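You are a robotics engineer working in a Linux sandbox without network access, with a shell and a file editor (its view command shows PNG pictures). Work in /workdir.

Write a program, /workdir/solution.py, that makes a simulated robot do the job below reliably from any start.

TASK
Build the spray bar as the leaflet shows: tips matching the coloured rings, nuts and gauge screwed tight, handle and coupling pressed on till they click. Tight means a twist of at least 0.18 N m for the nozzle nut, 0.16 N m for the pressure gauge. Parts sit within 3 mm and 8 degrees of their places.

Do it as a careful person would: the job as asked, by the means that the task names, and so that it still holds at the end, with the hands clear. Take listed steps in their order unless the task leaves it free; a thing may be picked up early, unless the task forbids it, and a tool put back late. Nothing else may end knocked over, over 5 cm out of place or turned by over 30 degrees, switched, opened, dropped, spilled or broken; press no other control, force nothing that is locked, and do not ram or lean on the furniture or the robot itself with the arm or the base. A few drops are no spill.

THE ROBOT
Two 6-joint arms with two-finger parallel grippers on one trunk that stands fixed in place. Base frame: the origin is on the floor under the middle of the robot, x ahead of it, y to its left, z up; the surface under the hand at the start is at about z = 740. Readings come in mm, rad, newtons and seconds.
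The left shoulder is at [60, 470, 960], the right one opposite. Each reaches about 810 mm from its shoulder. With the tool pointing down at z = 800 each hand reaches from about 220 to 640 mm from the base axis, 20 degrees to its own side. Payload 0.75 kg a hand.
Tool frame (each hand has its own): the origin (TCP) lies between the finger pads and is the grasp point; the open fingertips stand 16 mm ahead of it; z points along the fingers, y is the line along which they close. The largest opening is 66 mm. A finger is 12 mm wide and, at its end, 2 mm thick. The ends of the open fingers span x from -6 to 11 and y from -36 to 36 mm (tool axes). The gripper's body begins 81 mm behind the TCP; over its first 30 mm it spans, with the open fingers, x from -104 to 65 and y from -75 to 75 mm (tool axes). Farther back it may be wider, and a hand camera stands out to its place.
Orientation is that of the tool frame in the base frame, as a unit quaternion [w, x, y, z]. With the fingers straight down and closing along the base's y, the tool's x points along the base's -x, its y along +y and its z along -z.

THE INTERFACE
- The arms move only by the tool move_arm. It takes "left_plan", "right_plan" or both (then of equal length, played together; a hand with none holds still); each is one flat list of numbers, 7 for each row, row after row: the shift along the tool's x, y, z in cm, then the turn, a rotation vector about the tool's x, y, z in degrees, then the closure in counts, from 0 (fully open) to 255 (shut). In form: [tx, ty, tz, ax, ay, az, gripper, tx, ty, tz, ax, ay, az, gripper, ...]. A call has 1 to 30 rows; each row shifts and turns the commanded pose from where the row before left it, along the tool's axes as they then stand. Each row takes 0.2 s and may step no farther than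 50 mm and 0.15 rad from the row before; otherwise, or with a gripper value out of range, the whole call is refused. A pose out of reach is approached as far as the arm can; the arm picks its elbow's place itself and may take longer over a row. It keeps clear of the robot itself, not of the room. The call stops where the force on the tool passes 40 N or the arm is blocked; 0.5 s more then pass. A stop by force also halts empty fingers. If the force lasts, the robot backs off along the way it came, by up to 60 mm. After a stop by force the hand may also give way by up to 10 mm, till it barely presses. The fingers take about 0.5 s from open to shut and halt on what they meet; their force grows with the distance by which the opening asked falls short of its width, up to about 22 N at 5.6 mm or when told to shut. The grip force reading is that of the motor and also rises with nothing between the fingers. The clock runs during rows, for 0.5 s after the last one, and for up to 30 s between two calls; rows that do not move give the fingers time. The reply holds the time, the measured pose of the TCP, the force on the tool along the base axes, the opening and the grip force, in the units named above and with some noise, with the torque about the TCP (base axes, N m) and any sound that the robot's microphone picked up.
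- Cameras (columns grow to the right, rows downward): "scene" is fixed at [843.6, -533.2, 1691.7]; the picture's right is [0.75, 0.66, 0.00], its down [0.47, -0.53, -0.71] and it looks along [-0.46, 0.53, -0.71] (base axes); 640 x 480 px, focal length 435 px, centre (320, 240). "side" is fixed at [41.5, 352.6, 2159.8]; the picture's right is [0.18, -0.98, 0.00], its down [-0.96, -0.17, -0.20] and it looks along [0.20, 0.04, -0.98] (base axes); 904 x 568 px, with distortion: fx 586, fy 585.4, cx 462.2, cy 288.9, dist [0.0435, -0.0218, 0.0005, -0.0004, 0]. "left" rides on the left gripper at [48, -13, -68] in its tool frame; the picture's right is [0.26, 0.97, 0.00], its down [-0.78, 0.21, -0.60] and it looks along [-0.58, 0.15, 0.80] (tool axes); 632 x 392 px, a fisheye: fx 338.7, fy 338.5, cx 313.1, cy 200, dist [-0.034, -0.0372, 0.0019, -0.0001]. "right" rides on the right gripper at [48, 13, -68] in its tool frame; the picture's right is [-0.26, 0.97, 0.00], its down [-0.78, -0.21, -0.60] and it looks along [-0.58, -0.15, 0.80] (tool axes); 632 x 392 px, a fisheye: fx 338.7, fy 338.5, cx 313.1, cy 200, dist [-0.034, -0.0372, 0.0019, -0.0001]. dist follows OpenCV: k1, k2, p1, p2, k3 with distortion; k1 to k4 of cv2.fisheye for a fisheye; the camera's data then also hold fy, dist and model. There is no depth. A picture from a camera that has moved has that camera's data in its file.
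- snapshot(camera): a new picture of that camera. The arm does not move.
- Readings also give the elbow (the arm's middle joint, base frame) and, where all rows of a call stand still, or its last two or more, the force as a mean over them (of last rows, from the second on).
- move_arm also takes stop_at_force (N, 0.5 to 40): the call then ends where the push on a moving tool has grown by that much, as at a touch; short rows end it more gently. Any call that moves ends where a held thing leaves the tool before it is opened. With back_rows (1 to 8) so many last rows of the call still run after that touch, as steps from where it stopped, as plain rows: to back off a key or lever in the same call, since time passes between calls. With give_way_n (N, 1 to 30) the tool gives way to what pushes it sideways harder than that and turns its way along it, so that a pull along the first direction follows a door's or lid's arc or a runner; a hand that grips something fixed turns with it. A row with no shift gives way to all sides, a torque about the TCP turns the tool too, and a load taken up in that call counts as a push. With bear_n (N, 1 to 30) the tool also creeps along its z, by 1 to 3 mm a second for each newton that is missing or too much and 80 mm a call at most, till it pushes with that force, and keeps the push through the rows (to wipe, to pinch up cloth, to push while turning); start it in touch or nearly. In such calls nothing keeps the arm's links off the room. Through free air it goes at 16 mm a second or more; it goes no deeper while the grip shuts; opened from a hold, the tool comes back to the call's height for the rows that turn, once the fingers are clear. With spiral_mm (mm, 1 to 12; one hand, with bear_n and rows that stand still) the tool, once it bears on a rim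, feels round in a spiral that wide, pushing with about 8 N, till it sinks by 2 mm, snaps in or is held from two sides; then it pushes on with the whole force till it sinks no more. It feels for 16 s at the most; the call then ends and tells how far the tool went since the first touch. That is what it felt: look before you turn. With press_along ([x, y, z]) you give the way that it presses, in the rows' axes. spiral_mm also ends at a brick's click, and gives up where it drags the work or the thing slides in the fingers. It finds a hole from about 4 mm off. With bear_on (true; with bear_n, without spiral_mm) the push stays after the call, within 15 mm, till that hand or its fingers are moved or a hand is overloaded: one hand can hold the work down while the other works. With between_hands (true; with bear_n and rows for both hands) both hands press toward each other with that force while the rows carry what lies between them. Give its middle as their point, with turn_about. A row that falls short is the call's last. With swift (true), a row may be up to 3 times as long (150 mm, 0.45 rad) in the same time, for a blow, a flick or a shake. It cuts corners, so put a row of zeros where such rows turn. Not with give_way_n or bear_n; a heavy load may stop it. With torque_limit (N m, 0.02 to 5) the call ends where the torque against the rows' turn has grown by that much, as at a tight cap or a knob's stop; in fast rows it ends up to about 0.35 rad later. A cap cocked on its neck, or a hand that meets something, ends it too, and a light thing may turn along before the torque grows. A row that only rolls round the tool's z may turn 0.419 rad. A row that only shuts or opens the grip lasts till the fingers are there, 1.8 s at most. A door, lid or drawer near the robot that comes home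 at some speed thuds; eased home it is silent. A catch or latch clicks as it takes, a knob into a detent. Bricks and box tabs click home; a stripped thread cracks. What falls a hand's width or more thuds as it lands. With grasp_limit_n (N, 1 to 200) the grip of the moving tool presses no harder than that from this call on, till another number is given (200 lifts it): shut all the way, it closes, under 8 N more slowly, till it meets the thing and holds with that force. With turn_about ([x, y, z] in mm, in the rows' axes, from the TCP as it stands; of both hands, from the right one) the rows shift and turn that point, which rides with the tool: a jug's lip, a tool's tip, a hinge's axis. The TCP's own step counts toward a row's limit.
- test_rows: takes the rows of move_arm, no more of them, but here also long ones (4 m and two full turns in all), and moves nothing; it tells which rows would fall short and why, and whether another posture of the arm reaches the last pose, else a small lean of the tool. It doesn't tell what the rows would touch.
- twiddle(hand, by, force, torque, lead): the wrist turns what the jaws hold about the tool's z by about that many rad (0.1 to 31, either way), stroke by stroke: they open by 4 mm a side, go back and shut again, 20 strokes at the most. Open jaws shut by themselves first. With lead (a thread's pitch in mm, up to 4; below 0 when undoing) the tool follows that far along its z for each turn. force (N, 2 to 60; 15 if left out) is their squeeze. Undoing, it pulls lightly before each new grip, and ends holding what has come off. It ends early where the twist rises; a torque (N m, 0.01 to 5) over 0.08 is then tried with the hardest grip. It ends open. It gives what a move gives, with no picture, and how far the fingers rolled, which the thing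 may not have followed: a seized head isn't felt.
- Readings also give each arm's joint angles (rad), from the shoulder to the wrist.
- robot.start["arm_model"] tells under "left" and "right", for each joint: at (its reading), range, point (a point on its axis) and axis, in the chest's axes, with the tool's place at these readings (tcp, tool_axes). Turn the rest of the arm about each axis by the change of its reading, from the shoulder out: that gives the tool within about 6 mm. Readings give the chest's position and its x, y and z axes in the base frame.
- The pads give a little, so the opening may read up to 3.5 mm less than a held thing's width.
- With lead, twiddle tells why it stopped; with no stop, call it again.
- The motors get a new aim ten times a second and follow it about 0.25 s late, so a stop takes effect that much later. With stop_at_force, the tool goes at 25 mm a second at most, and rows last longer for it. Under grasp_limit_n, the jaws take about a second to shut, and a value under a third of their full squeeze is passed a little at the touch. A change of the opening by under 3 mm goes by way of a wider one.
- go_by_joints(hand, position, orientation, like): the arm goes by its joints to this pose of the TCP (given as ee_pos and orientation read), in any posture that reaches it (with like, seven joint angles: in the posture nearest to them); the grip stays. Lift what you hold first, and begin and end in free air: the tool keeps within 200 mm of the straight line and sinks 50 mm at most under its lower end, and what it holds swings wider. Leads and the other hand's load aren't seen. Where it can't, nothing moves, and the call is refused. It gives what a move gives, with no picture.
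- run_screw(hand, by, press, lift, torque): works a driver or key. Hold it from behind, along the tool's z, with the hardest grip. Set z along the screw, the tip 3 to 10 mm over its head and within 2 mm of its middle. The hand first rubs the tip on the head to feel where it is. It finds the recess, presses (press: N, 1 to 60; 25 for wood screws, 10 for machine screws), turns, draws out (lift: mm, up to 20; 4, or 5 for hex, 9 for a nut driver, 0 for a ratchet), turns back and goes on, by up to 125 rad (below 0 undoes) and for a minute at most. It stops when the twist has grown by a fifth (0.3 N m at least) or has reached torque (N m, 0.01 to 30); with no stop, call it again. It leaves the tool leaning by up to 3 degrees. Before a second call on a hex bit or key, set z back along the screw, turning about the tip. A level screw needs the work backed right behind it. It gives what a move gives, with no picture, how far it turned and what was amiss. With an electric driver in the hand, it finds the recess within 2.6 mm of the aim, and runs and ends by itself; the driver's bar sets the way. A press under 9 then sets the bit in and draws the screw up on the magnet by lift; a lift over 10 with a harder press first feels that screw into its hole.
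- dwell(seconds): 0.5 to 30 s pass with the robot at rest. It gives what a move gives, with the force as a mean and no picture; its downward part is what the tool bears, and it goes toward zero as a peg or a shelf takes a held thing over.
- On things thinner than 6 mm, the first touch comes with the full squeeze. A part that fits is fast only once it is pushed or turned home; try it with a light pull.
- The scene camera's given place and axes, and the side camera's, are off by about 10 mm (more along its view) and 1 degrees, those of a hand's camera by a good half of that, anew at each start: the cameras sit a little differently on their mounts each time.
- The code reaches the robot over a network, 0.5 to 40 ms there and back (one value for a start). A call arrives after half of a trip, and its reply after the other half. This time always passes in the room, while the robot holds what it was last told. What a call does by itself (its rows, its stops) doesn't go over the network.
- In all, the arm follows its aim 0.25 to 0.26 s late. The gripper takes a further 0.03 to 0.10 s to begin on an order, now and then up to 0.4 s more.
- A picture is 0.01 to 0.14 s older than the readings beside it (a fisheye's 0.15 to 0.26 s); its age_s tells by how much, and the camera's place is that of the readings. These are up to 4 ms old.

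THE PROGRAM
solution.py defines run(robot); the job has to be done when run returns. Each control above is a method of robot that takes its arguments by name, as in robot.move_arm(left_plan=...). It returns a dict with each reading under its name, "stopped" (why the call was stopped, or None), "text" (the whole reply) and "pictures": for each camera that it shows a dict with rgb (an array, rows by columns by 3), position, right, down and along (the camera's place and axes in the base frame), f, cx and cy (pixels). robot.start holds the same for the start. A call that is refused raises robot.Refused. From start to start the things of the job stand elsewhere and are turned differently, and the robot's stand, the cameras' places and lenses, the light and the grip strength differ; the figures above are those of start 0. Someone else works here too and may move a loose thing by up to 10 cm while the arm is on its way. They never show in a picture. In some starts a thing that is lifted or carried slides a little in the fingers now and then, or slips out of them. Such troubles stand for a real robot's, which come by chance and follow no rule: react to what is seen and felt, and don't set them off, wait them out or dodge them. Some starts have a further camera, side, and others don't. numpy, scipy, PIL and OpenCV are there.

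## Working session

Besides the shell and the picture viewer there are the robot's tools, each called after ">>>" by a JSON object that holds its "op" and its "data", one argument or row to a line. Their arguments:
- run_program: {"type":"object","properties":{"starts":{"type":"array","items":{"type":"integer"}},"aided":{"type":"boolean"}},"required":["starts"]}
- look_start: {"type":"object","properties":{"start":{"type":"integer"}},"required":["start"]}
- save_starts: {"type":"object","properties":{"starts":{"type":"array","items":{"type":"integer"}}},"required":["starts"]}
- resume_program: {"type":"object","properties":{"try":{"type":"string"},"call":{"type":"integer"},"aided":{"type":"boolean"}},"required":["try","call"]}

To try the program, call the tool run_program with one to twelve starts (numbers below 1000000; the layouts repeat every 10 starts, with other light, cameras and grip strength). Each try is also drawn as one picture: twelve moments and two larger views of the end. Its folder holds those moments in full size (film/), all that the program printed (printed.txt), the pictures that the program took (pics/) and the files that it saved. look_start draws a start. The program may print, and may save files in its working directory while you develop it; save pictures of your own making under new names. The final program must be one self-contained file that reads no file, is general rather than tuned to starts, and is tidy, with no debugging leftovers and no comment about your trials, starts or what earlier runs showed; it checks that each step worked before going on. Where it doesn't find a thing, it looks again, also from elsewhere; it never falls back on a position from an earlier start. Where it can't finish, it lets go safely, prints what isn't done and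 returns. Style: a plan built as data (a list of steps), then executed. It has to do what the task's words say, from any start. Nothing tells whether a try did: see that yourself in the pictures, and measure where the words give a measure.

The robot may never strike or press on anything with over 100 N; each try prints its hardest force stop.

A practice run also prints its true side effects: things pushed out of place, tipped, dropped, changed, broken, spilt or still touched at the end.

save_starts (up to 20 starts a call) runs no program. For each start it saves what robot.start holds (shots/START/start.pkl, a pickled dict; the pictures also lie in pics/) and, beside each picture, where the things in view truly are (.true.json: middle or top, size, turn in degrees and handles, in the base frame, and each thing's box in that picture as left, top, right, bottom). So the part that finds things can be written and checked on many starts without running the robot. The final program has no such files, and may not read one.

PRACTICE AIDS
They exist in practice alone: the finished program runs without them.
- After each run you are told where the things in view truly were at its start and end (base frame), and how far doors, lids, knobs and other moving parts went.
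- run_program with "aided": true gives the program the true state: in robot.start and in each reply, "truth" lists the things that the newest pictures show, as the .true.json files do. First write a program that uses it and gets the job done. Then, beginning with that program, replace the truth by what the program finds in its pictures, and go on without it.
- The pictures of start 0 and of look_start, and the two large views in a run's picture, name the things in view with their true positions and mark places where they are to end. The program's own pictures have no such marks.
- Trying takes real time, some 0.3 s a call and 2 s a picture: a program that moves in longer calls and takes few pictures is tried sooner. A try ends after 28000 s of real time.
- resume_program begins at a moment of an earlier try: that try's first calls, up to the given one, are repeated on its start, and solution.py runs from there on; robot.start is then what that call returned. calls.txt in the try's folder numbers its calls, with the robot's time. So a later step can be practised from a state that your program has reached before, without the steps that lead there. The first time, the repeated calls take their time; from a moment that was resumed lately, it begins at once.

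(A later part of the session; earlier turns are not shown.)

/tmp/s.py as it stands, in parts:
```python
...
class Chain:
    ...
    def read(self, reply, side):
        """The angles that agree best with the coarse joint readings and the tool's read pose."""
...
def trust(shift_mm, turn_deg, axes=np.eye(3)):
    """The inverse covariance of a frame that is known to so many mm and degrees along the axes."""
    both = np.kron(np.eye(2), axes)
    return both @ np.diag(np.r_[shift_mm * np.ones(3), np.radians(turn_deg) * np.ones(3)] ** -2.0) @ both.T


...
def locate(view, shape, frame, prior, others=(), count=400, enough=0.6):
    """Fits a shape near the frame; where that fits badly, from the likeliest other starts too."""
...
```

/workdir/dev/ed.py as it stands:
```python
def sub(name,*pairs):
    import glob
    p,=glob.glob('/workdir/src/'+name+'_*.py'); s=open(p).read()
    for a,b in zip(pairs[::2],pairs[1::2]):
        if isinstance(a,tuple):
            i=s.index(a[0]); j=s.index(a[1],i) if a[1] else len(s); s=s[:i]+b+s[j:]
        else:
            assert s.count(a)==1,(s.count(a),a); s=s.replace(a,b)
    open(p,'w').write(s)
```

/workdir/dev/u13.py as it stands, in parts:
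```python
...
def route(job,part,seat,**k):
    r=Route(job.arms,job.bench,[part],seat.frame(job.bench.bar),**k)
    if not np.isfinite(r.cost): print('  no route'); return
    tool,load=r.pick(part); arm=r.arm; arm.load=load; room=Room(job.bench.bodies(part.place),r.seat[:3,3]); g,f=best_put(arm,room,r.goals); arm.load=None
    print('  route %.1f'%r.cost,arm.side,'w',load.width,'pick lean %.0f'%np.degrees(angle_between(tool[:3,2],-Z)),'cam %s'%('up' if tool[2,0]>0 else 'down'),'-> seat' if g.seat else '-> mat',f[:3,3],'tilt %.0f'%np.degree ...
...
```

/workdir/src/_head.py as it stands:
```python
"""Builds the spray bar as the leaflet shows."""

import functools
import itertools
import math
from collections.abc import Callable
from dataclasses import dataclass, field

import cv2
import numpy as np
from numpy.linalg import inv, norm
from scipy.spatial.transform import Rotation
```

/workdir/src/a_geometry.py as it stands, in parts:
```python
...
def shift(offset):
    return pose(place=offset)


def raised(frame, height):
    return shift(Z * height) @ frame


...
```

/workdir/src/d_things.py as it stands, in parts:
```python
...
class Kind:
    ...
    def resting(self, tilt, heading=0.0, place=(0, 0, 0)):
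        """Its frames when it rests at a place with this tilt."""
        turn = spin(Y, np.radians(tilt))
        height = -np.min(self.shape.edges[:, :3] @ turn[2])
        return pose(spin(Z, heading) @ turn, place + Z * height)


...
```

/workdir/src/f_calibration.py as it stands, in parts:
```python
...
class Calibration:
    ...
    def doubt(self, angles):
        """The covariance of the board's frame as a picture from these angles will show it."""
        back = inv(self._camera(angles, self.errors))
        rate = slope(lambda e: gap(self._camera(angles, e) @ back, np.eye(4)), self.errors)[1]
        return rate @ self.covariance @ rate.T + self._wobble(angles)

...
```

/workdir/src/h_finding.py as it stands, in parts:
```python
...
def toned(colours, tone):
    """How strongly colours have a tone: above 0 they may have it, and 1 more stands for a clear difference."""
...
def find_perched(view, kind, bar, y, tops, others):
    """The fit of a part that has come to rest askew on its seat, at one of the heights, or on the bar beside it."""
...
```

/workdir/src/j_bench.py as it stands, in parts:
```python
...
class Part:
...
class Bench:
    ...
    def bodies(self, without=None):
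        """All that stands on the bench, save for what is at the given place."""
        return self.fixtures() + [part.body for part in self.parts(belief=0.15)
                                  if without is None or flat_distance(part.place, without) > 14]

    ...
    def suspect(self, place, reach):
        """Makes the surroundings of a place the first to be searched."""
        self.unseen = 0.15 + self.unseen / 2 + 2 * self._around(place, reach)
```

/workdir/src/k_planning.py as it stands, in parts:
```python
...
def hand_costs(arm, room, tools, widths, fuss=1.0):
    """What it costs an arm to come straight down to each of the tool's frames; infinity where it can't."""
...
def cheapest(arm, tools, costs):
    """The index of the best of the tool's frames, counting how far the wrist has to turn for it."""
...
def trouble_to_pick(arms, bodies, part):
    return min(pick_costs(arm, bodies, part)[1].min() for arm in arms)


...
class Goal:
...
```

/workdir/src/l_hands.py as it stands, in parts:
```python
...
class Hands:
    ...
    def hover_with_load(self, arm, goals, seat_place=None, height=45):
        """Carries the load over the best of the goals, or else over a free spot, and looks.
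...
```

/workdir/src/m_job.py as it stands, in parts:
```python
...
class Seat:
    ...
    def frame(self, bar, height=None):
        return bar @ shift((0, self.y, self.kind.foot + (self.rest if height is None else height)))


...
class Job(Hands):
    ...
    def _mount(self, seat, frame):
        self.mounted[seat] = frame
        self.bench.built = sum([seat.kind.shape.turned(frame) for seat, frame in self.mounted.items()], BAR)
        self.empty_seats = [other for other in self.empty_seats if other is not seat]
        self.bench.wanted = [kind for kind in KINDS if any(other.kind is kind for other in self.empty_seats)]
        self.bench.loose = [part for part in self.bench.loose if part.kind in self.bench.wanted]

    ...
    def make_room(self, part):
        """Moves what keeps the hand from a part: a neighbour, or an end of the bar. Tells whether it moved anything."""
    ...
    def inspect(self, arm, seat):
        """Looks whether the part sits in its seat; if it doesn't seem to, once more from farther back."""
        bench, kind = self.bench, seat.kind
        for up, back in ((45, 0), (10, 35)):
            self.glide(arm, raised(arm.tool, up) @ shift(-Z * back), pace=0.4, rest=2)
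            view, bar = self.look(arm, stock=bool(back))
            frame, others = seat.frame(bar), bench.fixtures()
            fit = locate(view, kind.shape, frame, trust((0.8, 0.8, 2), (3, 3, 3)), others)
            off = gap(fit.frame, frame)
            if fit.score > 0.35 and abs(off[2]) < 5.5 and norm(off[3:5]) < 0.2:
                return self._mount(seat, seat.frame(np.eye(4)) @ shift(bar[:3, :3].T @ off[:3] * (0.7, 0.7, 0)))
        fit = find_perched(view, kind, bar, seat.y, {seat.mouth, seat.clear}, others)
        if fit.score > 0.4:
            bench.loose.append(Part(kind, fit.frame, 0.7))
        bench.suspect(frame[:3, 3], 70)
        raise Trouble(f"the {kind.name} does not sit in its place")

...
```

```bash
cd /workdir; cat > dev/e39.py <<'E'
from ed import sub
sub('m',("            fit = locate(view, kind.shape, frame, trust((0.8","        bench.suspect(frame[:3, 3], 70)"),
'''            fit = locate(view, kind.shape, frame, trust((0.8, 0.8, 2), (3, 3, 3)), others)
            askew = find_perched(view, kind, bar, seat.y, {seat.mouth, seat.clear}, others)
            lies = abs(askew.frame[2, 2]) < 0.6 and askew.score > max(fit.score, 0.5)
            off = gap(fit.frame, frame)
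            if fit.score > 0.35 and abs(off[2]) < 5.5 and norm(off[3:5]) < 0.2 and not lies:
                return self._mount(seat, seat.frame(np.eye(4)) @ shift(bar[:3, :3].T @ off[:3] * (0.7, 0.7, 0)))
        if askew.score > 0.45:
            bench.loose.append(Part(kind, askew.frame, 0.7))
''')
E
cd dev && python e39.py && cd .. && cat src/k_planning.py src/g_arm.py; cat solution.py
```

```text
# ---------------------------------------------------------------- choosing grasps, routes and ways

LEANS = np.radians(np.arange(-175, 181, 5))
RELAY = 4.0     # the cost of setting a part down on its way


def opening_for(width):
    return np.minimum(np.round(width) + 14, 66)


@functools.cache
def grasps(kind):
    """The tool's frames in a part's frame, one for each grip and lean, with their grips and widths."""
    pairs = [(grip, lean) for grip in kind.grips for lean in LEANS
             if grip.leans[0] - 1 < abs(np.degrees(lean)) < grip.leans[1] + 1]
    frames = [pose(spin(Z, grip.turn) @ spin(Y, lean) @ DOWN, Z * (grip.height + grip.rise * abs(np.sin(lean))))
              @ shift(Z * grip.beyond - PAD) for grip, lean in pairs]
    return np.array(frames), [grip for grip, _ in pairs], np.array([grip.width for grip, _ in pairs])


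def obliqueness(eye):
    """How well the tilt of a part shows from a place in its frame: 0 along its axis, 1 from well to one side."""
    return np.interp(angle_between(eye, Z), (0.25, 0.49), (0, 1))


def likenesses(kind, frame, count=24):
    """Frames in which a part looks the same as in the given one."""
    if kind.round:
        axis = frame[:3, 2]
        frame = pose(spin(Z, np.arctan2(axis[1], axis[0])) @ spin(Y, angle_between(axis, Z)), frame[:3, 3])
    return frame @ pose(spin(Z, np.linspace(0, 2 * np.pi, count if kind.round else 2, endpoint=False)))


def hand_costs(arm, room, tools, widths, fuss=1.0):
    """What it costs an arm to come straight down to each of the tool's frames; infinity where it can't."""
    lean, cant = angle_between(tools[..., :3, 2], -Z), np.abs(tools[..., 2, 1])
    costs = np.where((lean < 1.1) & (cant < 0.45), fuss * (lean / 0.6) ** 2 + (cant / 0.2) ** 2, np.inf)
    live = np.isfinite(costs)
    if live.any():
        angles, above = (arm.model.angles(shift(Z * height) @ tools[live]) for height in (0, 50))
        slack = np.minimum(angles - arm.chain.low, arm.chain.high - angles)
        strain = (3 * np.maximum(0.2 - slack, 0).sum(1) + 8 * np.maximum(0.8 - angles[:, 2], 0) ** 2
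                  + 0.2 * angles[:, 3] ** 2)
        costs[live] += np.where(arm.chain.allows(angles) & arm.chain.allows(above), strain, np.inf)
    for failure in arm.failures:
        near = norm(tools[..., :3, 3] - failure[:3, 3], axis=-1) < 25
        costs += 1.5 * near * (norm(tools[..., :3, :3] - failure[:3, :3], axis=(-1, -2)) < 0.8)
    for width in np.unique(widths):
        live = np.isfinite(costs) & (widths == width)
        costs[live] += room.price(tools[live], opening_for(width))
    return costs


def cheapest(arm, tools, costs):
    """The index of the best of the tool's frames, counting how far the wrist has to turn for it."""
    live = np.isfinite(costs)
    if not live.any():
        return None
    total = np.full(costs.shape, np.inf)
    total[live] = costs[live] + 0.15 * np.abs(arm.model.angles(tools[live]) - arm.angles)[:, 3:].sum(1)
    return np.unravel_index(total.argmin(), total.shape)


def free_spots(arms, room, shared, count):
    """Places on the mat with room around them; shared ones lie where both arms reach."""
    grid = plane(MAT[::2, 0] + (25, -25), MAT[::2, 1] + (40, -40), 0, 5.0).reshape(-1, 3)
    spans = np.array([flat_distance(grid, arm.model.shoulder) for arm in arms])
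    free = room.free(grid)
    merit = np.minimum(free, 50 if shared else 130) - 0.25 * np.abs(spans.max(0) if shared else spans.min(0)).clip(550)
    merit[free < 27] = -np.inf
    spots = []
    while len(spots) < count and np.isfinite(merit.max()):
        spots.append(grid[merit.argmax()])
        merit[flat_distance(grid, spots[-1]) < (40 if shared else 90)] = -np.inf
    return spots


def pick_costs(arm, bodies, part):
    """The tool's frames in which the part can be taken, by turn and grasp, and their costs."""
    frames, grips, widths = grasps(part.kind)
    tools = likenesses(part.kind, part.frame, 48)[:, None] @ frames
    room = Room(bodies, part.place if part.place[2] > BAR_TOP else None)
    return tools, hand_costs(arm, room, tools, widths) + [0 if grip.firm else 2.5 for grip in grips]


def trouble_to_pick(arms, bodies, part):
    return min(pick_costs(arm, bodies, part)[1].min() for arm in arms)


@dataclass(eq=False)
class Goal:
    frames: np.ndarray      # the part's frames, any of which will do
    rest: float = 0.0       # the cost of what is left from there
    seat: bool = False


class Route:
    """The cheapest way to bring one of some like parts to a seat: straight, or set down once or twice between.

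    With aside, its first leg ends on the mat in any case.
    """

    def __init__(self, arms, bench, parts, seat, aside=False):
        self.arms, self.bench, self.kind, self.seat = arms, bench, parts[0].kind, seat
        self.grasps, self.grips, self.widths = grasps(self.kind)
        self.goals, self.onward = [], {arm: np.full(len(self.widths), np.inf) for arm in arms}
        self.first_leg = dict(self.onward)
        room = Room(bench.bodies(), seat[:3, 3])
        picks = {(part, arm): pick_costs(arm, bench.bodies(part.place), part)[1].min(0) + 10 * max(0.4 - part.belief, 0)
                 for part in parts for arm in arms}
        for relays, goals in enumerate(self._stages(room)):
            for goal, arm in itertools.product(goals, arms):
                costs = self._put_costs(arm, room, goal).min(0)
                self.onward[arm] = np.minimum(self.onward[arm], costs)
                if not (aside and goal.seat):
                    self.first_leg[arm] = np.minimum(self.first_leg[arm], costs)
            self.goals += [goal for goal in goals if not (aside and goal.seat)]
            costs = {pair: np.min(cost + self.first_leg[pair[1]]) for pair, cost in picks.items()}
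            self.part, self.arm = min(costs, key=costs.get)
            self.cost = costs[self.part, self.arm]
            if self.cost < (relays + 1) * (RELAY + 1) or np.isinf(min(map(np.min, picks.values()))):
                break

    def _stages(self, room):
        """The seat; then spots to stand the part on; then spots to stand it askew or lay it down."""
        kind = self.kind
        yield [Goal(likenesses(kind, self.seat), seat=True)]
        headings, upright = [0.0] if kind.round else np.arange(4) * np.pi / 4, []
        for shared, count in ((True, 6), (False, 4)):
            spots = free_spots(self.arms, room, shared, count)
            goals = self._relays(room, [kind.resting(0, heading, spot) for spot in spots for heading in headings])
            upright += goals
            yield goals
        lift = kind.resting(10)[2, 3] - kind.foot
        askew = [Goal(raised(goal.frames, lift) @ pose(spin(Y, tilt)), goal.rest + 2)
                 for goal in upright for tilt in np.radians((-10, 10))]
        side = min(kind.rests, key=lambda tilt: abs(tilt - 90))
        yield askew + self._relays(room, [kind.resting(side, h * np.pi / 4, spot) for spot in spots for h in range(8)])

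    def _relays(self, room, frames):
        goals = []
        for frame in frames:
            goal = Goal(likenesses(self.kind, frame))
            goal.rest = RELAY + min(np.min(self._put_costs(arm, room, goal) + self.onward[arm]) for arm in self.arms)
            if np.isfinite(goal.rest):
                goals.append(goal)
        return goals

    def _put_costs(self, arm, room, goal):
        costs = goal.rest + hand_costs(arm, room, goal.frames[:, None] @ self.grasps, self.widths, 1 + goal.seat)
        if goal.seat:
            blind = 1 - obliqueness((self.grasps @ arm.model.mount)[:, :3, 3])
            costs += np.where([grip.firm for grip in self.grips], blind * self.kind.foot / 18, np.inf)
        return costs

    def pick(self, part):
        """How the chosen arm is to take a part: the tool's frame and the load that it then has; or None."""
        tools, costs = pick_costs(self.arm, self.bench.bodies(part.place), part)
        costs += self.first_leg[self.arm]
        best = cheapest(self.arm, tools, np.where(costs < self.cost + RELAY, costs, np.inf))
        return best and (tools[best], Load(self.kind, inv(self.grasps[best[1]]), self.grips[best[1]]))


def best_put(arm, room, goals):
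    """The best of the goals for the arm's load as it is held, and the part's frame there; or None."""
    goals = [goal for goal in goals if arm.load.grip.firm or not goal.seat]
    if not goals:
        return None
    back = inv(arm.load.frame)
    owners = [goal for goal in goals for _ in goal.frames]
    frames = np.concatenate([goal.frames for goal in goals])
    costs = np.concatenate([goal.rest + hand_costs(arm, room, goal.frames @ back, arm.load.width, 1 + goal.seat)
                            for goal in goals])
    costs[[not goal.seat for goal in owners] & (room.free(frames[:, :3, 3]) < 25)] = np.inf
    best = cheapest(arm, frames @ back, costs)
    return best and (owners[best[0]], frames[best])


def resting_goals(arms, room, kind):
    """Every way to leave a part on the mat: best standing, else askew or lying, at worst from just above it."""
    spots = free_spots(arms, room, True, 4) + free_spots(arms, room, False, 8)
    headings, turns = np.arange(12) * np.pi / 6, pose(spin(Z, np.array([[0], [np.pi]])))
    return [Goal(raised(np.array([kind.resting(tilt, headings, spot) @ turns for spot in spots]), drop).reshape(-1, 4, 4),
                 min(tilt / 5, 7) + drop / 2) for tilt in (0, 9, 17, *kind.rests) for drop in (0, 4, 8)]


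def best_stroke(arms, room, kind, seat):
    """The arm that turns a seated part best, the tool's frame where its strokes begin, and their angle."""
    step = np.radians(5)
    frames, widths = (values[np.flatnonzero(np.abs(LEANS) < 0.75)] for values in grasps(kind)[::2])
    tools = (seat @ pose(spin(Z, -step * np.arange(72))))[:, None] @ frames
    best = (np.inf, None, None, 0.0)
    for arm in arms:
        costs = hand_costs(arm, room, tools, widths)
        worst = costs
        for count in range(1, 65):
            worst = np.maximum(worst, np.roll(costs, -count, 0))
            start = np.unravel_index(worst.argmin(), worst.shape)
            best = min(best, (worst[start] + 5 / (count * step), arm, tools[start], count * step), key=lambda o: o[0])
    return best[1:]


def way_to(arm, room, goal, cargo):
    """A smooth path of angles to the goal that stays well above things, the cargo's points included."""
    ends = np.array([arm.tool, goal])
    first, last = arm.angles, arm.model.angles(goal)
    share = np.linspace(0, 1, 61)[:, None]
    blend = np.hstack([math.comb(5, k) * share ** k * (1 - share) ** (5 - k) for k in range(6)])
    points = np.vstack([finger_points(66)[::3], finger_points(0)[::3], cargo])
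    best = (np.inf, None)
    for height, back in itertools.product((0, 125, 165, 215, 290), (0, 70, 150)):
        raised = ends.copy()
        raised[:, 2, 3] = np.maximum(raised[:, 2, 3], height)
        drawn = shift(-X * back) @ raised
        knots = arm.model.angles(np.array([raised[0], drawn[0], drawn[1], raised[1]]))
        knots[:, 5] = first[5], first[5], last[5], last[5]
        path = blend @ np.vstack([first, knots.clip(arm.chain.low, arm.chain.high), last])
        tools = arm.model.tool(path)
        steps = gap(tools[1:], tools[:-1])
        lower = shift(-Z * 8) @ tools[1:]
        kept = np.minimum(room.kept(lower, points, 50), room.kept(lower, Room.BODY[::2], 50))
        across = norm(steps[:, :2], axis=1) + 60 * norm(steps[:, 3:], axis=1)
        cost = norm(steps[:, :3], axis=1).sum() + np.array([200, 40, 20, 10, 4, 0])[kept] @ across
        best = min(best, (cost, path), key=lambda option: option[0])
    return best[1]


def best_viewpoint(arms, bench, dice):
    """The arm and the tool's frame from which most of what is still unseen would show."""
    room, best = Room(bench.bodies()), (-np.inf, None, None)
    for arm in arms:
        count = 900
        turns = spin(Z, dice.uniform(-2.6, 2.6, count)) @ spin(Y, dice.uniform(-0.35, 0.25, count)) @ DOWN
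        tools = pose(turns, dice.uniform((-290, -520, 130), (110, 560, 270), (count, 3)))
        angles = arm.model.angles(tools)
        fit = arm.chain.allows(angles) & (room.kept(shift(-Z * 20) @ tools, Room.BODY, 0) == len(Room.MARGINS))
        fit &= room.kept(shift(-Z * 20) @ tools, finger_points(66), 0) == len(Room.MARGINS)
        tools, angles = tools[fit], angles[fit]
        cameras = arm.model.camera(angles)
        pixels = arm.last_view.pixels(apply(inv(cameras), bench.CELLS), np.eye(4))
        gains = (sample(arm.last_view.free, pixels, cv2.INTER_NEAREST) * bench.unseen
                 * nearness(cameras[:, None, :3, 3], bench.CELLS))
        effort = 8 + np.abs(angles - arm.angles) @ (3, 2, 1, 0.5, 0.5, 1) + 3 * arm.parked
        for index in np.argsort(-gains.sum(1) / effort)[:60]:
            hidden = np.any([shape.covers(apply(inv(frame), cameras[index, :3, 3]), apply(inv(frame), bench.CELLS))
                             for shape, frame in bench.fixtures()[2:]], 0)
            best = max(best, (gains[index] @ ~hidden / effort[index], arm, tools[index]), key=lambda option: option[0])
    return best[1:]
# ---------------------------------------------------------------- moving one arm

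@dataclass(eq=False)
class Load:
    kind: Kind
    frame: np.ndarray       # in the tool's frame
    grip: Grip

    @property
    def width(self):
        return self.grip.width


class Arm:
    """Drives a soft arm in the board's frame, taking up the slack that friction leaves in each joint."""

    SLACK = np.array([2.5, 15.0, 9.0, 3.0, 3.5, 3.0]) / 1000     # half of each joint's dead band
    PUSHING = np.array([0.0, -1.0, 1.0, 0.0, -1.0, 1.0])       # the joints' ways while screwing something down
    SAG = np.array([0.0, -20.0, 2.0, 0.0, 0.0, 0.0]) / 1000

    def __init__(self, robot, side):
        self.robot, self.side = robot, side
        self.chain = Chain(robot.start, side)
        self.model = self.load = self.last_view = None
        self.intent, self.failures = None, []   # the tool's frames at which it is to work, and at which that failed
        self.closure, self.parked, self.heard = 0.0, False, ""
        self._read(robot.start)
        self._forget_aim(np.zeros(6))

    @property
    def tool(self):
        return self.model.tool(self.angles)

    @property
    def cargo(self):
        return [(self.load.kind.shape, self.tool @ self.load.frame)] if self.load else []

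    @property
    def twist(self):
        """The torque with which the wrist turns what it holds, clockwise from above."""
        return -self.chain.forward(self.angles)[:3, 2] @ self.reply[self.side + "_torque"]

    @property
    def bears(self):
        """Whether something pushes the hand up harder than the joints' friction explains."""
        return self.reply[self.side + "_force"][2] > 7

    def _read(self, reply):
        self.reply = reply
        self.angles = self.chain.read(reply, self.side)
        self.opening = reply[self.side + "_width"]
        self.heard += "".join(row for row in reply["text"].splitlines() if row.startswith("heard"))

    def _forget_aim(self, way):
        self.way = way
        self.aim = self.angles - self._lag(self.angles, way)

    def _lag(self, angles, way):
        """How far joints that last moved this way come to rest from their aim."""
        load = np.ones_like(angles)
        load[..., 1] = self.chain.loads(angles)[..., 0].clip(0.3)
        return (self.SAG - way * self.SLACK) * load

    def look(self):
        picture = self.robot.snapshot(camera=self.side)["pictures"][self.side]
        self.last_view = View(picture, self.angles, self.opening)
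        return self.last_view

    def given_mount(self):
        """The camera's frame on the hand as the robot states it."""
        start = self.robot.start
        picture = start["pictures"][self.side]
        axes = nearest_rotation(np.transpose([picture["right"], picture["down"], picture["along"]]))
        return inv(self.chain.forward(self.chain.read(start, self.side))) @ pose(axes, picture["position"])

    def send(self, aims, rest=0, **options):
        """Plays one row for each of the aims, and some still ones. Returns why it stopped, or None."""
        frames = self.chain.forward(np.array([self.aim, *aims] + [aims[-1]] * rest))
        steps = gap(inv(frames[:-1]) @ frames[1:], np.eye(4))
        rows = np.column_stack([steps[:, :3] / 10, np.degrees(steps[:, 3:]), np.full(len(steps), self.closure)])
        for chunk in np.array_split(rows, -(-len(rows) // 30)):
            self._read(self.robot.move_arm(**{self.side + "_plan": chunk.round(5).ravel().tolist()}, **options))
            if self.reply["stopped"] or "out of reach" in self.reply["text"]:
                self._forget_aim(np.zeros(6))
                return self.reply["stopped"] or "out of reach"
        self.aim = aims[-1]
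        return None

    def follow(self, path, pace=1.0, rest=0, gain=1.0, way=None, **options):
        """Goes through a dense list of angles and slows down at its end; pace 1 is about 220 mm a second."""
        path = np.vstack([self.angles, path])
        moves = np.diff(path, axis=0)
        moving = np.ptp(path, axis=0) > 6e-4
        ways = [np.sign(moves[np.argmax(np.abs(moves) > 2e-5, 0), range(6)])]
        for move in moves:
            ways.append(np.where(np.abs(move) > 2e-5, np.sign(move), ways[-1]))
        if way is not None:
            ways, moving = [way] * len(path), True
        aims = np.where(moving, path - self._lag(path, np.array(ways)), self.aim)
        frames = self.chain.forward(aims)
        steps = gap(frames[1:], frames[:-1])
        length = np.r_[0, np.cumsum(np.maximum(norm(steps[:, :3], axis=1) / 46, norm(steps[:, 3:], axis=1) / 0.138))]
        shares = np.r_[[0.5] * (pace > 1), np.ones(int(length[-1] / pace + 0.2)), 0.6, 0.25]
        times = np.r_[0, np.cumsum(shares)] / shares.sum() * length[-1]
        rows = np.column_stack([np.interp(times, length, aim) for aim in aims.T])
        stopped = self.send(rows, rest, **options)
        if not stopped:
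            self.way = np.where(moving, ways[-1], self.way)
            self.aim = self.aim + gain * moving * (self.angles - self._lag(self.angles, self.way) - self.aim)
        return stopped

    def straight(self, start, goal):
        step = gap(goal, start)
        return self.model.angles(line(start, goal, 2 + int(norm(step[:3]) / 4 + norm(step[3:]) / 0.03)))

    def glide(self, goal, **options):
        return self.follow(self.straight(self.tool, goal), **options)

    def swing_to(self, goal):
        """Goes to the tool's frame as the robot reads it, by the shortest way of the joints."""
        return self.follow(np.linspace(self.angles, self.chain.inverse(goal), 60)[1:], rest=1)

    def miss(self, goal, point=PAD):
        """How far a point on the tool is from where it would be with the tool at the goal."""
        return apply(self.tool, point) - apply(goal, point)

    def open_to(self, width):
        self.closure = float(np.clip(255 * (1 - width / 66), 0, 255))

    def close(self, force=200):
        self.open_to(0)
        return self.send([self.aim], grasp_limit_n=force)

    def release(self, width):
        """Stops pushing, then opens."""
        self.load = None
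        self.follow([self.angles], way=np.zeros(6), gain=0)
        self.open_to(width)
        return self.send([self.aim + 1e-4], rest=2)
import sys; sys.path.insert(0,'/workdir/dev')
import harness
def run(robot): harness.main(robot)
```

```bash
cd /workdir; ls runs/026_start54 | head -40; head -c 1500 runs/026_start54/calls.txt; ls runs/026_start54/pics | head -5; du -sh runs; df -h /workdir | tail -1; cat dev/build.py; python dev/build.py /tmp/sol.py; awk 'length>120{print FILENAME": "FNR": "$0}' src/*.py; python -m pyflakes /tmp/sol.py 2>&1 | head
```

```text
calls.txt
ck0.pkl
ck117.pkl
ck13.pkl
ck136.pkl
ck157.pkl
ck175.pkl
ck203.pkl
ck40.pkl
ck423.pkl
ck58.pkl
ck77.pkl
ck99.pkl
film
film.png
log.pkl
pics
printed.txt
solution.py
trace.txt
1 1.8 s move_arm
2 1.8 s snapshot
3 5.4 s move_arm
4 5.4 s snapshot
5 8.7 s move_arm
6 8.8 s snapshot
7 12.7 s move_arm
8 14.6 s move_arm
9 14.6 s snapshot
10 18.2 s move_arm
11 18.2 s snapshot
12 21.6 s move_arm
13 21.6 s snapshot
14 34.6 s move_arm
15 34.7 s snapshot
16 39.2 s move_arm
17 39.2 s snapshot
18 44.8 s move_arm
19 46.8 s move_arm
20 46.8 s snapshot
21 50.4 s move_arm
22 50.5 s snapshot
23 53.6 s move_arm
24 53.6 s snapshot
25 57.5 s move_arm
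26 57.5 s snapshot
27 61.0 s move_arm
28 63.0 s move_arm
29 63.0 s snapshot
30 68.3 s move_arm
31 68.3 s snapshot
32 74.7 s move_arm
33 74.8 s snapshot
34 80.0 s move_arm
35 80.0 s snapshot
36 84.8 s move_arm
37 84.8 s snapshot
38 92.7 s move_arm
39 95.3 s move_arm
40 95.3 s snapshot
41 103.3 s move_arm
42 103.3 s snapshot
43 105.5 s move_arm
44 107.1 s move_arm
45 108.4 s move_arm
46 110.2 s move_arm
47 110.9 s move_arm
48 112.5 s move_arm
49 115.2 s move_arm
50 115.2 s snapshot
51 116.5 s move_arm
52 117.8 s move_arm
53 119.2 s move_arm
54 120.9 s move_arm
55 122.0 s move_arm
56 123.8 s move_arm
57 125.8 s move_arm
58 125.8 s snapshot
59 129.4 s move_arm
60 129.4 s snapshot
61 131.8 s move_arm
62 133.3 s move_arm
63 134.7 s move_arm
64 135.8 s move_arm
65 137.7 s move_arm
66 138.5 s move_arm
67 140.0 s move_arm
68 142.9 s move_arm
69 142.9 s snapshot
70 145.2 s move_arm
71 146.6 s move_arm
72 147.9 s move_arm
73 149.7 s move_arm
74 150.8 s move_arm
75 153.0 s move_arm
76 154.9 s move_arm
77 154.9 s snapshot
78 158.4 s move000_left.json
000_left.png
000_right.json
000_right.png
000_scene.json
2.5G	runs
/dev/vda        252G  4.5G   77G   6% /
"""Joins the sources into one file."""
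import glob,sys
parts=[open(f).read().strip('\n') for f in ['/workdir/src/_head.py']+sorted(glob.glob('/workdir/src/[a-z]_*.py'))]
text='\n\n\n'.join(parts)+'\n'
compile(text,'solution','exec')
open(sys.argv[1] if len(sys.argv)>1 else '/workdir/solution.py','w').write(text)
print(len(text.splitlines()),'lines; longest',max(map(len,text.splitlines())))
1984 lines; longest 128
src/f_calibration.py: 93:             fit = locate(view, landmarks, np.eye(4), inv(2 * self.doubt(view.angles)), others, 2000, 1 if novice else 0.5)
src/h_finding.py: 26:         share, tone = (cv2.GaussianBlur(layer, (0, 0), kind.size / 4) for layer in (free, free * toned(colours, kind.tone)))
src/k_planning.py: 183:     return [Goal(raised(np.array([kind.resting(tilt, headings, spot) @ turns for spot in spots]), drop).reshape(-1, 4, 4),
src/m_job.py: 93:                 cost = trouble_to_pick(self.arms, rest, part) + trouble_to_pick(self.arms, bench.bodies(other.place), other) / 4
src/m_job.py: 114:         best = cheapest(arm, frames, hand_costs(arm, room, frames, width) + hand_costs(arm, room, motion @ frames, width))
src/m_job.py: 147:                 goal, frame, seen = self.hover_with_load(arm, route.goals, route.seat[:3, 3], seat.clear - seat.rest + 18)
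python3.13: No module named pyflakes
```

```bash
cd /workdir; cat > dev/e40.py <<'E'
from ed import sub
sub('f',"""            fit = locate(view, landmarks, np.eye(4), inv(2 * self.doubt(view.angles)), others, 2000, 1 if novice else 0.5)
""","""            prior = inv(2 * self.doubt(view.angles))
            fit = locate(view, landmarks, np.eye(4), prior, others, 2000, 1 if novice else 0.5)
""")
sub('h',"""        share, tone = (cv2.GaussianBlur(layer, (0, 0), kind.size / 4) for layer in (free, free * toned(colours, kind.tone)))
""","""        share, tone = (cv2.GaussianBlur(layer, (0, 0), kind.size / 4)
                       for layer in (free, free * toned(colours, kind.tone)))
""")
sub('k',("    return [Goal(raised(np.array([kind.resting(tilt, headings, spot) @ turns","\n\ndef best_stroke"),
"""    ways = {tilt: np.reshape([kind.resting(tilt, headings, spot) @ turns for spot in spots], (-1, 4, 4))
            for tilt in (0, 9, 17, *kind.rests)}
    return [Goal(raised(ways[tilt], drop), min(tilt / 5, 7) + drop / 2) for tilt in ways for drop in (0, 4, 8)]
""")
sub('m',"""                cost = trouble_to_pick(self.arms, rest, part) + trouble_to_pick(self.arms, bench.bodies(other.place), other) / 4
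                options.append((cost, self.set_aside, (other,)))
""","""                bother = trouble_to_pick(self.arms, bench.bodies(other.place), other)
                options.append((trouble_to_pick(self.arms, rest, part) + bother / 4, self.set_aside, (other,)))
""",
"""        best = cheapest(arm, frames, hand_costs(arm, room, frames, width) + hand_costs(arm, room, motion @ frames, width))
""","""        best = cheapest(arm, frames, sum(hand_costs(arm, room, ends, width) for ends in (frames, motion @ frames)))
""",
"""            arm = route.arm
            for peck in self.PECKS:
                goal, frame, seen = self.hover_with_load(arm, route.goals, route.seat[:3, 3], seat.clear - seat.rest + 18)
""","""            arm, height = route.arm, seat.clear - seat.rest + 18
            for peck in self.PECKS:
                goal, frame, seen = self.hover_with_load(arm, route.goals, route.seat[:3, 3], height)
""",
"""                now = trouble_to_pick(self.arms, bench.bodies(part.place), part)
                if now > 4:
                    self.make_room(part)
                if trouble""","""                now = trouble_to_pick(self.arms, bench.bodies(part.place), part)
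                if now > 4 and self.make_room(part):
                    now = trouble_to_pick(self.arms, bench.bodies(part.place), part)
                if trouble""")
E
cd dev && python e40.py && cd .. && python dev/build.py /tmp/sol.py; cat > /tmp/unused.py <<'E'
import ast,re,collections
s=open('/tmp/sol.py').read(); t=ast.parse(s)
cnt=collections.Counter(re.findall(r'\w+',s))
for n in ast.walk(t):
    names=[]
    if isinstance(n,(ast.FunctionDef,ast.ClassDef)): names=[n.name]
    elif isinstance(n,ast.Name) and isinstance(n.ctx,ast.Store): names=[n.id]
    elif isinstance(n,ast.Attribute) and isinstance(n.ctx,ast.Store): names=[n.attr]
    elif isinstance(n,ast.alias): names=[n.asname or n.name]
    for x in names:
        if cnt[x]<2: print('unused',x,n.lineno)
for f in ast.walk(t):
    if isinstance(f,ast.FunctionDef):
        st={n.id for n in ast.walk(f) if isinstance(n,ast.Name) and isinstance(n.ctx,ast.Store)}|{a.arg for a in f.args.args}
        ld={n.id for n in ast.walk(f) if isinstance(n,ast.Name) and isinstance(n.ctx,ast.Load)}
        if st-ld-{'_','self'}: print(f.name,st-ld-{'_','self'})
E
python /tmp/unused.py; cat src/_head.py; sed -n 1,100p src/f_calibration.py; cat src/i_room.py
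```

```text
1987 lines; longest 120
unused run 1979
unused __add__ 180
unused __post_init__ 367
read_rings {'votes'}
"""Builds the spray bar as the leaflet shows."""

import functools
import itertools
import math
from collections.abc import Callable
from dataclasses import dataclass, field

import cv2
import numpy as np
from numpy.linalg import inv, norm
from scipy.spatial.transform import Rotation
# ---------------------------------------------------------------- where a hand truly is

class Calibration:
    """Learns from pictures of the board where the hand is in the board's frame at given angles."""

    SPREAD = np.r_[30, 30, 8, np.radians([0.8, 0.8, 4]),        # the arm's foot
                   np.radians([0.5, 2, 2, 2, 2, 2]),            # the joints' zeros
                   0.4, 0.4, 0.4, np.radians([0.3, 0.3, 0.3]),  # the camera's seat
                   np.radians([0.4, 0.4, 0.2])]                 # sag under the arm's weight

    def __init__(self, chain, mount):
        self.chain, self.mount = chain, mount
        self.foot = shift(chain.shoulder - Z * MAT_HEIGHT)
        self.errors = np.zeros(len(self.SPREAD))
        self.covariance = np.diag(self.SPREAD ** 2)
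        self.sightings = []
        self.tweak = np.eye(4)

    def _parts(self, errors):
        before = nudged(self.foot, errors[:6]) @ shift(-self.chain.shoulder)
        return before, nudged(self.mount, errors[12:18])

    def _offsets(self, angles, errors):
        offsets = errors[6:12] + 0 * angles
        offsets[..., [1, 2, 4]] += errors[18:] * self.chain.loads(angles)
        return offsets

    def _camera(self, angles, errors):
        before, after = self._parts(errors)
        return before @ self.chain.forward(angles + self._offsets(angles, errors)) @ after

    @property
    def shoulder(self):
        return self.foot[:3, 3] + self.errors[:3]

    @property
    def base(self):
        return self._parts(self.errors)[0]

    def camera(self, angles):
        return self.tweak @ self._camera(angles, self.errors)

    def tool(self, angles):
        return self.camera(angles) @ inv(self.mount)

    def angles(self, tool):
        before, after = self._parts(self.errors)
        angles = self.chain.inverse(inv(self.tweak @ before) @ tool @ self.mount @ inv(after))
        return angles - self._offsets(angles - self._offsets(angles, self.errors), self.errors)

    def _wobble(self, angles):
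        """The covariance, about the board's origin, of what the model leaves unexplained."""
        carry = np.eye(6)
        carry[:3, 3:] = np.cross(np.eye(3), self.tool(angles)[:3, 3])
        return carry @ inv(trust(0.25, 0.06)) @ carry.T

    def doubt(self, angles):
        """The covariance of the board's frame as a picture from these angles will show it."""
        back = inv(self._camera(angles, self.errors))
        rate = slope(lambda e: gap(self._camera(angles, e) @ back, np.eye(4)), self.errors)[1]
        return rate @ self.covariance @ rate.T + self._wobble(angles)

    def learn(self, view, board):
        """Takes in the board's frame as fitted in a view, and makes the model true near that view."""
        if not self.sightings:
            heading = np.arctan2(board.frame[1, 0], board.frame[0, 0])
            self.foot = inv(pose(spin(Z, heading), board.frame[:3, 3] * [1, 1, 0])) @ self.foot
        axes = np.kron(np.eye(2), board.frame[:3, :3])
        own = axes.T @ board.knowledge @ axes + trust(60, 15)
        seen, wobble = inv(view.frame) @ board.frame, self._wobble(view.angles)
        self.sightings.append((view.angles, seen, np.linalg.cholesky(inv(inv(own) + wobble)).T))
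        angles, seens, roots = map(np.array, zip(*self.sightings))

        def misses(errors):
            return np.einsum("nij,nj->ni", roots, gap(self._camera(angles, errors) @ seens, np.eye(4)))

        for _ in range(2 if len(angles) > 4 else 5):
            miss, rate = slope(misses, self.errors, 1e-6)
            weight = 1 / (1 + np.sum(miss ** 2, 1) / 40)
            weight /= weight.max()
            self.covariance = inv(np.einsum("n,nij,nik->jk", weight, rate, rate) + np.diag(self.SPREAD ** -2.0))
            self.errors = self.errors - self.covariance @ (
                np.einsum("n,nij,ni->j", weight, rate, miss) + self.errors / self.SPREAD ** 2)
        rest = gap(self._camera(view.angles, self.errors) @ seen, np.eye(4))
        self.tweak = inv(nudged(np.eye(4), np.linalg.solve(own + inv(wobble), own @ rest)))

    def place(self, view, landmarks, others=()):
        """Gives the view its camera's frame. Tells whether the landmarks were seen in it."""
        self.tweak = np.eye(4)
        view.frame = self.camera(view.angles)
        fit, novice = Fit(np.eye(4)), len(self.sightings) < 3
        if self.sightings:
            prior = inv(2 * self.doubt(view.angles))
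            fit = locate(view, landmarks, np.eye(4), prior, others, 2000, 1 if novice else 0.5)
        if novice and fit.score < 0.5:
            fit = find_board(view)
        seen = fit.score >= 0.42 and fit.count >= (150 if novice else 30)
        if seen:
            self.learn(view, fit)
            view.frame = self.camera(view.angles)
# ---------------------------------------------------------------- room for the hand

@functools.cache
def finger_points(opening):
    points = []
    for hull in FINGER_HULLS:
        shares = np.linspace(0, 1, 9)[:, None, None, None]
        between = (hull[:, None] + shares * (hull - hull[:, None])).reshape(-1, 3)
        points.append(between[np.unique((between / (6, 9, 7)).round(), axis=0, return_index=True)[1]])
    points = np.vstack(points + FINGER_HULLS) + Y * opening / 2
    return np.vstack([points, points * (1, -1, 1)])


class Room:
    """Height maps of what stands on the bench, grown by several margins."""

    CORNER, STEP, CELLS = np.array([-480.0, -760.0]), 2.0, (520, 800)
    MARGINS = (2, 5, 9, 15, 24)
    PRICES = np.array([np.inf, 4.0, 1.2, 0.4, 0.1, 0.0])     # by how many of the margins are kept
    BODY = HAND.skin(15.0)

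    def __init__(self, bodies, seat=None):
        """What is stacked at the seat, if one is given, does not count."""
        heights = np.full(self.CELLS, -99, np.float32)
        for shape, frame in bodies:
            points = apply(frame, shape.points)
            if seat is not None:
                points = points[(flat_distance(points, seat) > 27) | (points[:, 2] < RING_TOP + 1)]
            np.maximum.at(heights, self._cells(points), points[:, 2])
        self.maps = [cv2.dilate(heights, cv2.getStructuringElement(cv2.MORPH_ELLIPSE, (margin + 1 | 1,) * 2))
                     + 0.6 * margin for margin in self.MARGINS]

    def _cells(self, points):
        cells = np.int32((points[..., :2] - self.CORNER) / self.STEP + 0.5)
        return cells[..., 0].clip(0, self.CELLS[0] - 1), cells[..., 1].clip(0, self.CELLS[1] - 1)

    def free(self, points):
        """How far each point is from the nearest thing."""
        return self.STEP * cv2.distanceTransform(np.uint8(self.maps[0] < -50), cv2.DIST_L2, 5)[self._cells(points)]

    def kept(self, frames, points, above):
        """How many of the margins the points keep in each frame; none unless so far above the bench."""
        points = apply(np.float32(frames), np.float32(points))
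        cells = self._cells(points)
        going = np.flatnonzero(np.all(points[..., 2] > floor(points) + above, 1))
        kept = np.zeros(len(frames), int)
        for heights in self.maps:
            going = going[np.all(points[going, :, 2] > heights[cells[0][going], cells[1][going]], 1)]
            kept[going] += 1
        return kept

    def price(self, tools, opening):
        """What it costs in room to have the hand at these frames with its fingers this far apart."""
        price = self.PRICES[self.kept(tools, finger_points(opening), 0.0)]
        fits = np.isfinite(price)
        price[fits] += self.PRICES[np.maximum(self.kept(tools[fits], self.BODY, 5.0) - 1, 0)] - self.PRICES[-2]
        return price
```

>>> {"op": "run_program", "data": {
  "starts": [45,48]
}}

```text
start 45: the program ran to its end; ended at 1234 s after 734 calls; force stops 0; side effects: none; picture: runs/027_start45/film.png
truly, at the start (base frame, mm): nozzle strainer middle [554.0, -69.0, 764.0], turned 130.0 degrees; red spray tip middle [329.0, 2.0, 759.0], turned 94.0 degrees; nozzle strainer middle [332.0, 83.0, 764.0], turned 61.0 degrees; yellow spray tip middle [294.0, -299.0, 759.0], turned 77.0 degrees; nozzle strainer middle [285.0, -41.0, 764.0], turned 135.0 degrees; blue spray tip middle [317.0, -346.0, 759.0], turned -15.0 degrees; nozzle strainer middle [312.0, 295.0, 764.0], turned 5.0 degrees; yellow spray tip middle [306.0, -212.0, 759.0], turned -104.0 degrees; nozzle strainer middle [414.0, 257.0, 764.0], turned -106.0 degrees; red spray tip middle [345.0, -543.0, 759.0], turned -37.0 degrees; nozzle nut middle [527.0, 274.0, 760.0], turned -136.0 degrees; nozzle nut middle [363.0, 256.0, 760.0], turned 29.0 degrees; nozzle nut middle [403.0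, 355.0, 756.0], turned -110.0 degrees; nozzle nut middle [273.0, 144.0, 760.0], turned 0.0 degrees; nozzle nut middle [599.0, 196.0, 758.0], turned -138.0 degrees; pressure gauge middle [416.0, -510.0, 771.0], turned -20.0 degrees
truly, at the end (base frame, mm): nozzle strainer middle [471.0, -136.0, 818.0], turned 123.0 degrees; red spray tip middle [471.0, 4.0, 840.0], turned 64.0 degrees; nozzle strainer middle [471.0, -205.0, 818.0], turned 28.0 degrees; yellow spray tip middle [470.0, -206.0, 840.0], turned 68.0 degrees; nozzle strainer middle [470.0, -275.0, 818.0], turned 83.0 degrees; blue spray tip middle [471.0, -136.0, 840.0], turned -2.0 degrees; nozzle strainer middle [471.0, 4.0, 818.0], turned 34.0 degrees; yellow spray tip middle [470.0, -65.0, 840.0], turned -112.0 degrees; red spray tip middle [470.0, -275.0, 840.0], turned -6.0 degrees; nozzle nut middle [471.0, -135.0, 829.0], turned 152.0 degrees; nozzle nut middle [470.0, -205.0, 829.0], turned -19.0 degrees; nozzle nut middle [471.0, -65.0, 829.0], turned 111.0 degrees; nozzle nut middle [470.0, -275.0, 829.0], turned 4.0 degrees; nozzle nut middle [471.0, 5.0, 829.0], turned 161.0 degrees; pressure gauge middle [470.0, -350.0, 825.0], turned 45.0 degrees; hose coupling middle [471.0, 139.0, 835.0], turned 15.0 degrees
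left: 0 real 1925 s

start 48: the program ran to its end; ended at 1309 s after 799 calls; force stops 0; side effects: none; picture: runs/027_start48/film.png
truly, at the start (base frame, mm): nozzle strainer middle [301.0, 308.0, 764.0], turned -147.0 degrees; red spray tip middle [284.0, 118.0, 759.0], turned 136.0 degrees; nozzle strainer middle [380.0, 335.0, 764.0], turned 45.0 degrees; yellow spray tip middle [381.0, -405.0, 759.0], turned 162.0 degrees; nozzle strainer middle [361.0, -209.0, 764.0], turned -33.0 degrees; blue spray tip middle [261.0, -98.0, 759.0], turned -127.0 degrees; nozzle strainer middle [319.0, -8.0, 764.0], turned 76.0 degrees; yellow spray tip middle [390.0, -157.0, 759.0], turned -151.0 degrees; nozzle strainer middle [554.0, -112.0, 764.0], turned -15.0 degrees; red spray tip middle [365.0, -365.0, 759.0], turned 83.0 degrees; nozzle nut middle [441.0, 269.0, 760.0], turned 150.0 degrees; nozzle nut middle [680.0, 312.0, 752.0], turned 178.0 degrees; nozzle nut middle [560.0, 371.0, 760.0], turned 37.0 degrees; nozzle nut middle [738.0, 306.0, 752.0], turned 162.0 degrees; nozzle nut middle [604.0, 237.0, 756.0], turned -16.0 degrees; pressure gauge middle [584.0, -480.0, 771.0], turned 13.0 degrees
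truly, at the end (base frame, mm): nozzle strainer middle [471.0, -14.0, 818.0], turned 58.0 degrees; red spray tip middle [470.0, 56.0, 840.0], turned -79.0 degrees; nozzle strainer middle [471.0, 55.0, 818.0], turned 167.0 degrees; yellow spray tip middle [471.0, -154.0, 840.0], turned -176.0 degrees; nozzle strainer middle [471.0, -224.0, 818.0], turned -49.0 degrees; blue spray tip middle [471.0, -85.0, 840.0], turned -127.0 degrees; nozzle strainer middle [471.0, -154.0, 818.0], turned 57.0 degrees; yellow spray tip middle [471.0, -14.0, 840.0], turned -124.0 degrees; nozzle strainer middle [470.0, -84.0, 818.0], turned -7.0 degrees; red spray tip middle [470.0, -224.0, 840.0], turned 93.0 degrees; nozzle nut middle [470.0, -155.0, 829.0], turned 99.0 degrees; nozzle nut middle [470.0, -15.0, 829.0], turned 96.0 degrees; nozzle nut middle [471.0, -225.0, 829.0], turned -67.0 degrees; nozzle nut middle [470.0, 55.0, 829.0], turned 116.0 degrees; nozzle nut middle [470.0, -85.0, 829.0], turned -41.0 degrees; pressure gauge middle [471.0, -300.0, 825.0], turned -103.0 degrees
put the gauge in its port: the gauge is not as it was seen before
press the handle on: the fingers did not close on the handle as they should
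left: 0 real 2005 s
```

```bash
cd /workdir; python dev/sum.py 027_start45 027_start48
```

```text
== 027_start45

0 0s find the bar and read its rings:
13 21s lay out the parts: g g g g g g g g
27 56s strainer 1: R(-185,93)0.5 g g c18.2 c17.8 g ok 0.71 t0.8
46 93s strainer 2: R(-138,217)0.7 g15 c18.2 c17.8 g15 ok 0.81 t0.4
64 121s strainer 3: R(84,66)1.7 g20 c18.2 c17.8 g20 ok 0.79 t0.4
89 154s strainer 4: L(-57,390)2.4 g g29 c18.4 c17.8 g30 g30 ok 0.63 t1.3
117 200s strainer 5: L(-158,430)0.9 g15 c18.4 c17.8 g15 ok 0.62 t1.6
135 228s tip 1: R(-125,-408)0.1 g g c12.1 c11.6 g ok 0.70 t1.2
153 255s tip 2: R(-176,-164)0.1 g c12.1 c11.6 g ok 0.73 t0.2
173 284s tip 3: R(-153,-211)0.1 g c12.1 c11.6 g ok 0.77 t0.1
191 309s tip 4: R(-164,-77)0.2 g c12.1 c11.6 g g ok 0.69 t0.2
214 341s tip 5: L(-141,137)1.2 g g15 c12.4 c11.8 g15 ok 0.62 t0.9
232 368s nut 1: R(-197,279)2.9 g g30 c30.1 c29.5 g30 g30 g37 g36 g37 g37 ok 0.67 t0.3
286 446s T 1: g c29.2 c29.8 c29.8 ok 0.52 t0.6
312 499s nut 2: L(-106,392)4.0 g g c30.4 c29.8 g g R(-178,114)0.0 g g c30.2 c29.5 g ok 0.61 t1.4
353 567s T 2: g c29.2 c29.8 c29.6 ok 0.56 t0.5
379 622s nut 3: L(60,408)4.0 g g c30.4 c29.8 g R(-178,116)0.0 g g c30.4 c29.8 g ok 0.61 t0.6
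415 682s T 3: g c29.8 c29.3 c29.6 ok 0.55 t0.5
440 736s nut 4: L(-67,490)2.1 g g c29.8 c29.2 g30 ok 0.66 t0.1
460 769s T 4: g g c29.8 c29.2 c29.8 ok 0.52 t0.1
486 824s nut 5: L(130,331)2.9 g g c29.6 c29.0 g35 g35 g35 g35 ok 0.62 t0.3
536 892s T 5: g30 c29.8 c29.8 c29.2 c29.6 c29.8 c29.4 c29.3 ok 0.54 t0.2
580 982s put the gauge in its port: R(-55,-375)0.0 g g c49.4 c48.8 g ok 0.63 t1.0
598 1008s tighten the gauge: g c49.0 c48.6 c48.6 c48.6 ok 0.59 t0.2
648 1102s press the coupling on: R(100,-84)4.0 g c29.2 c28.6 g L(-179,157)0.0 g g c28.7 c28.1 g ok 0.68 t1.0
684 1156s press the handle on: R(118,-381)4.1 g g c15.4 c14.8 g L(-180,153)0.1 g g c15.7 c15.1 g g ok 0.56 t0.4 END g
== 027_start48

0 0s find the bar and read its rings:
13 21s lay out the parts: g g g g g
22 45s strainer 1: R(-109,-124)0.0 g c18.5 c18.0 g ok 0.68 t0.9
46 83s strainer 2: R(-151,77)0.2 g c18.9 c18.3 g ok 0.66 t0.4
73 121s strainer 3: R(84,-27)0.9 g15 c18.7 c18.0 g15 g15 g17 ok 0.76 t0.6
107 165s strainer 4: L(-169,392)1.1 g g21 c18.3 c17.6 g20 ok 0.77 t0.9
126 196s strainer 5: L(-90,419)0.2 g c18.3 c17.6 g ok 0.65 t1.4
147 226s tip 1: R(-105,-281)0.1 g g c12.1 c11.7 g ok 0.79 t0.7
165 253s tip 2: R(-89,-320)0.0 g c12.1 c11.7 g ok 0.74 t0.6
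192 289s tip 3: R(-209,-14)0.1 g c13.2 c12.3 g ok 0.81 t0.6
215 322s tip 4: R(-80,-72)0.9 g15 c12.1 c11.7 g15 ok 0.67 t0.6
236 351s tip 5: L(-186,203)0.3 g g c12.1 c11.4 g ok 0.49 t0.3
261 387s nut 1: L(92,458)4.0 g c30.1 c29.7 g R(-213,46)0.0 g g c29.9 c29.5 g ok 0.65 t1.4
299 448s T 1: g c29.7 c29.7 c29.0 ok 0.59 t0.1
324 502s nut 2: L(-28,355)4.0 g g c30.1 c29.5 g g R(-179,65)0.0 g g c30.4 c29.7 g g g g ok 0.58 t0.7
387 597s T 2: g c29.7 c29.3 c29.7 ok 0.58 t0.3
412 650s nut 3: L(137,321)2.7 g g18 c29.7 c29.3 g35 g35 g43 g44 g54 g55 ok 0.77 t0.9
487 751s T 3: g g c29.7 c29.0 c29.7 ok 0.63 t0.5
513 807s nut 4: L(214,398)1.6 g g20 c30.1 g20 ok 0.69 t0.3
538 844s T 4: g g25 c29.7 c29.7 c29.7 c29.7 c29.7 c29.5 c29.3 ok 0.61 t0.3
584 940s nut 5: L(269,390)4.0 g g35 c30.4 c29.7 g35 ok 0.76 t0.5
605 970s T 5: g c29.7 c29.3 c29.3 c29.7 c29.7 ok 0.56 t0.0
642 1047s put the gauge in its port: R(114,-395)0.0 g g !!the gauge is not as it was seen before[645] g R(15,-368)3.1 g23 c49.3 c48.6 g30 ok 0.68 t1.1
665 1084s tighten the gauge: g c49.3 c49.1 c48.6 c48.6 ok 0.64 t0.1
714 1176s press the coupling on: R(72,-293)4.1 g c28.8 c28.2 g g L(-214,125)0.0 g g c29.5 c28.8 g ok 0.62 t1.6
752 1233s press the handle on: R(163,-246)4.2 g g !!the fingers did not close on the handle as they should[761] R(164,-246)4.2 g c51.5 c50.8 g L(-212,128)0.0 g g c15.6 c15.2 g ok 0.56 t0.2 END g
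```

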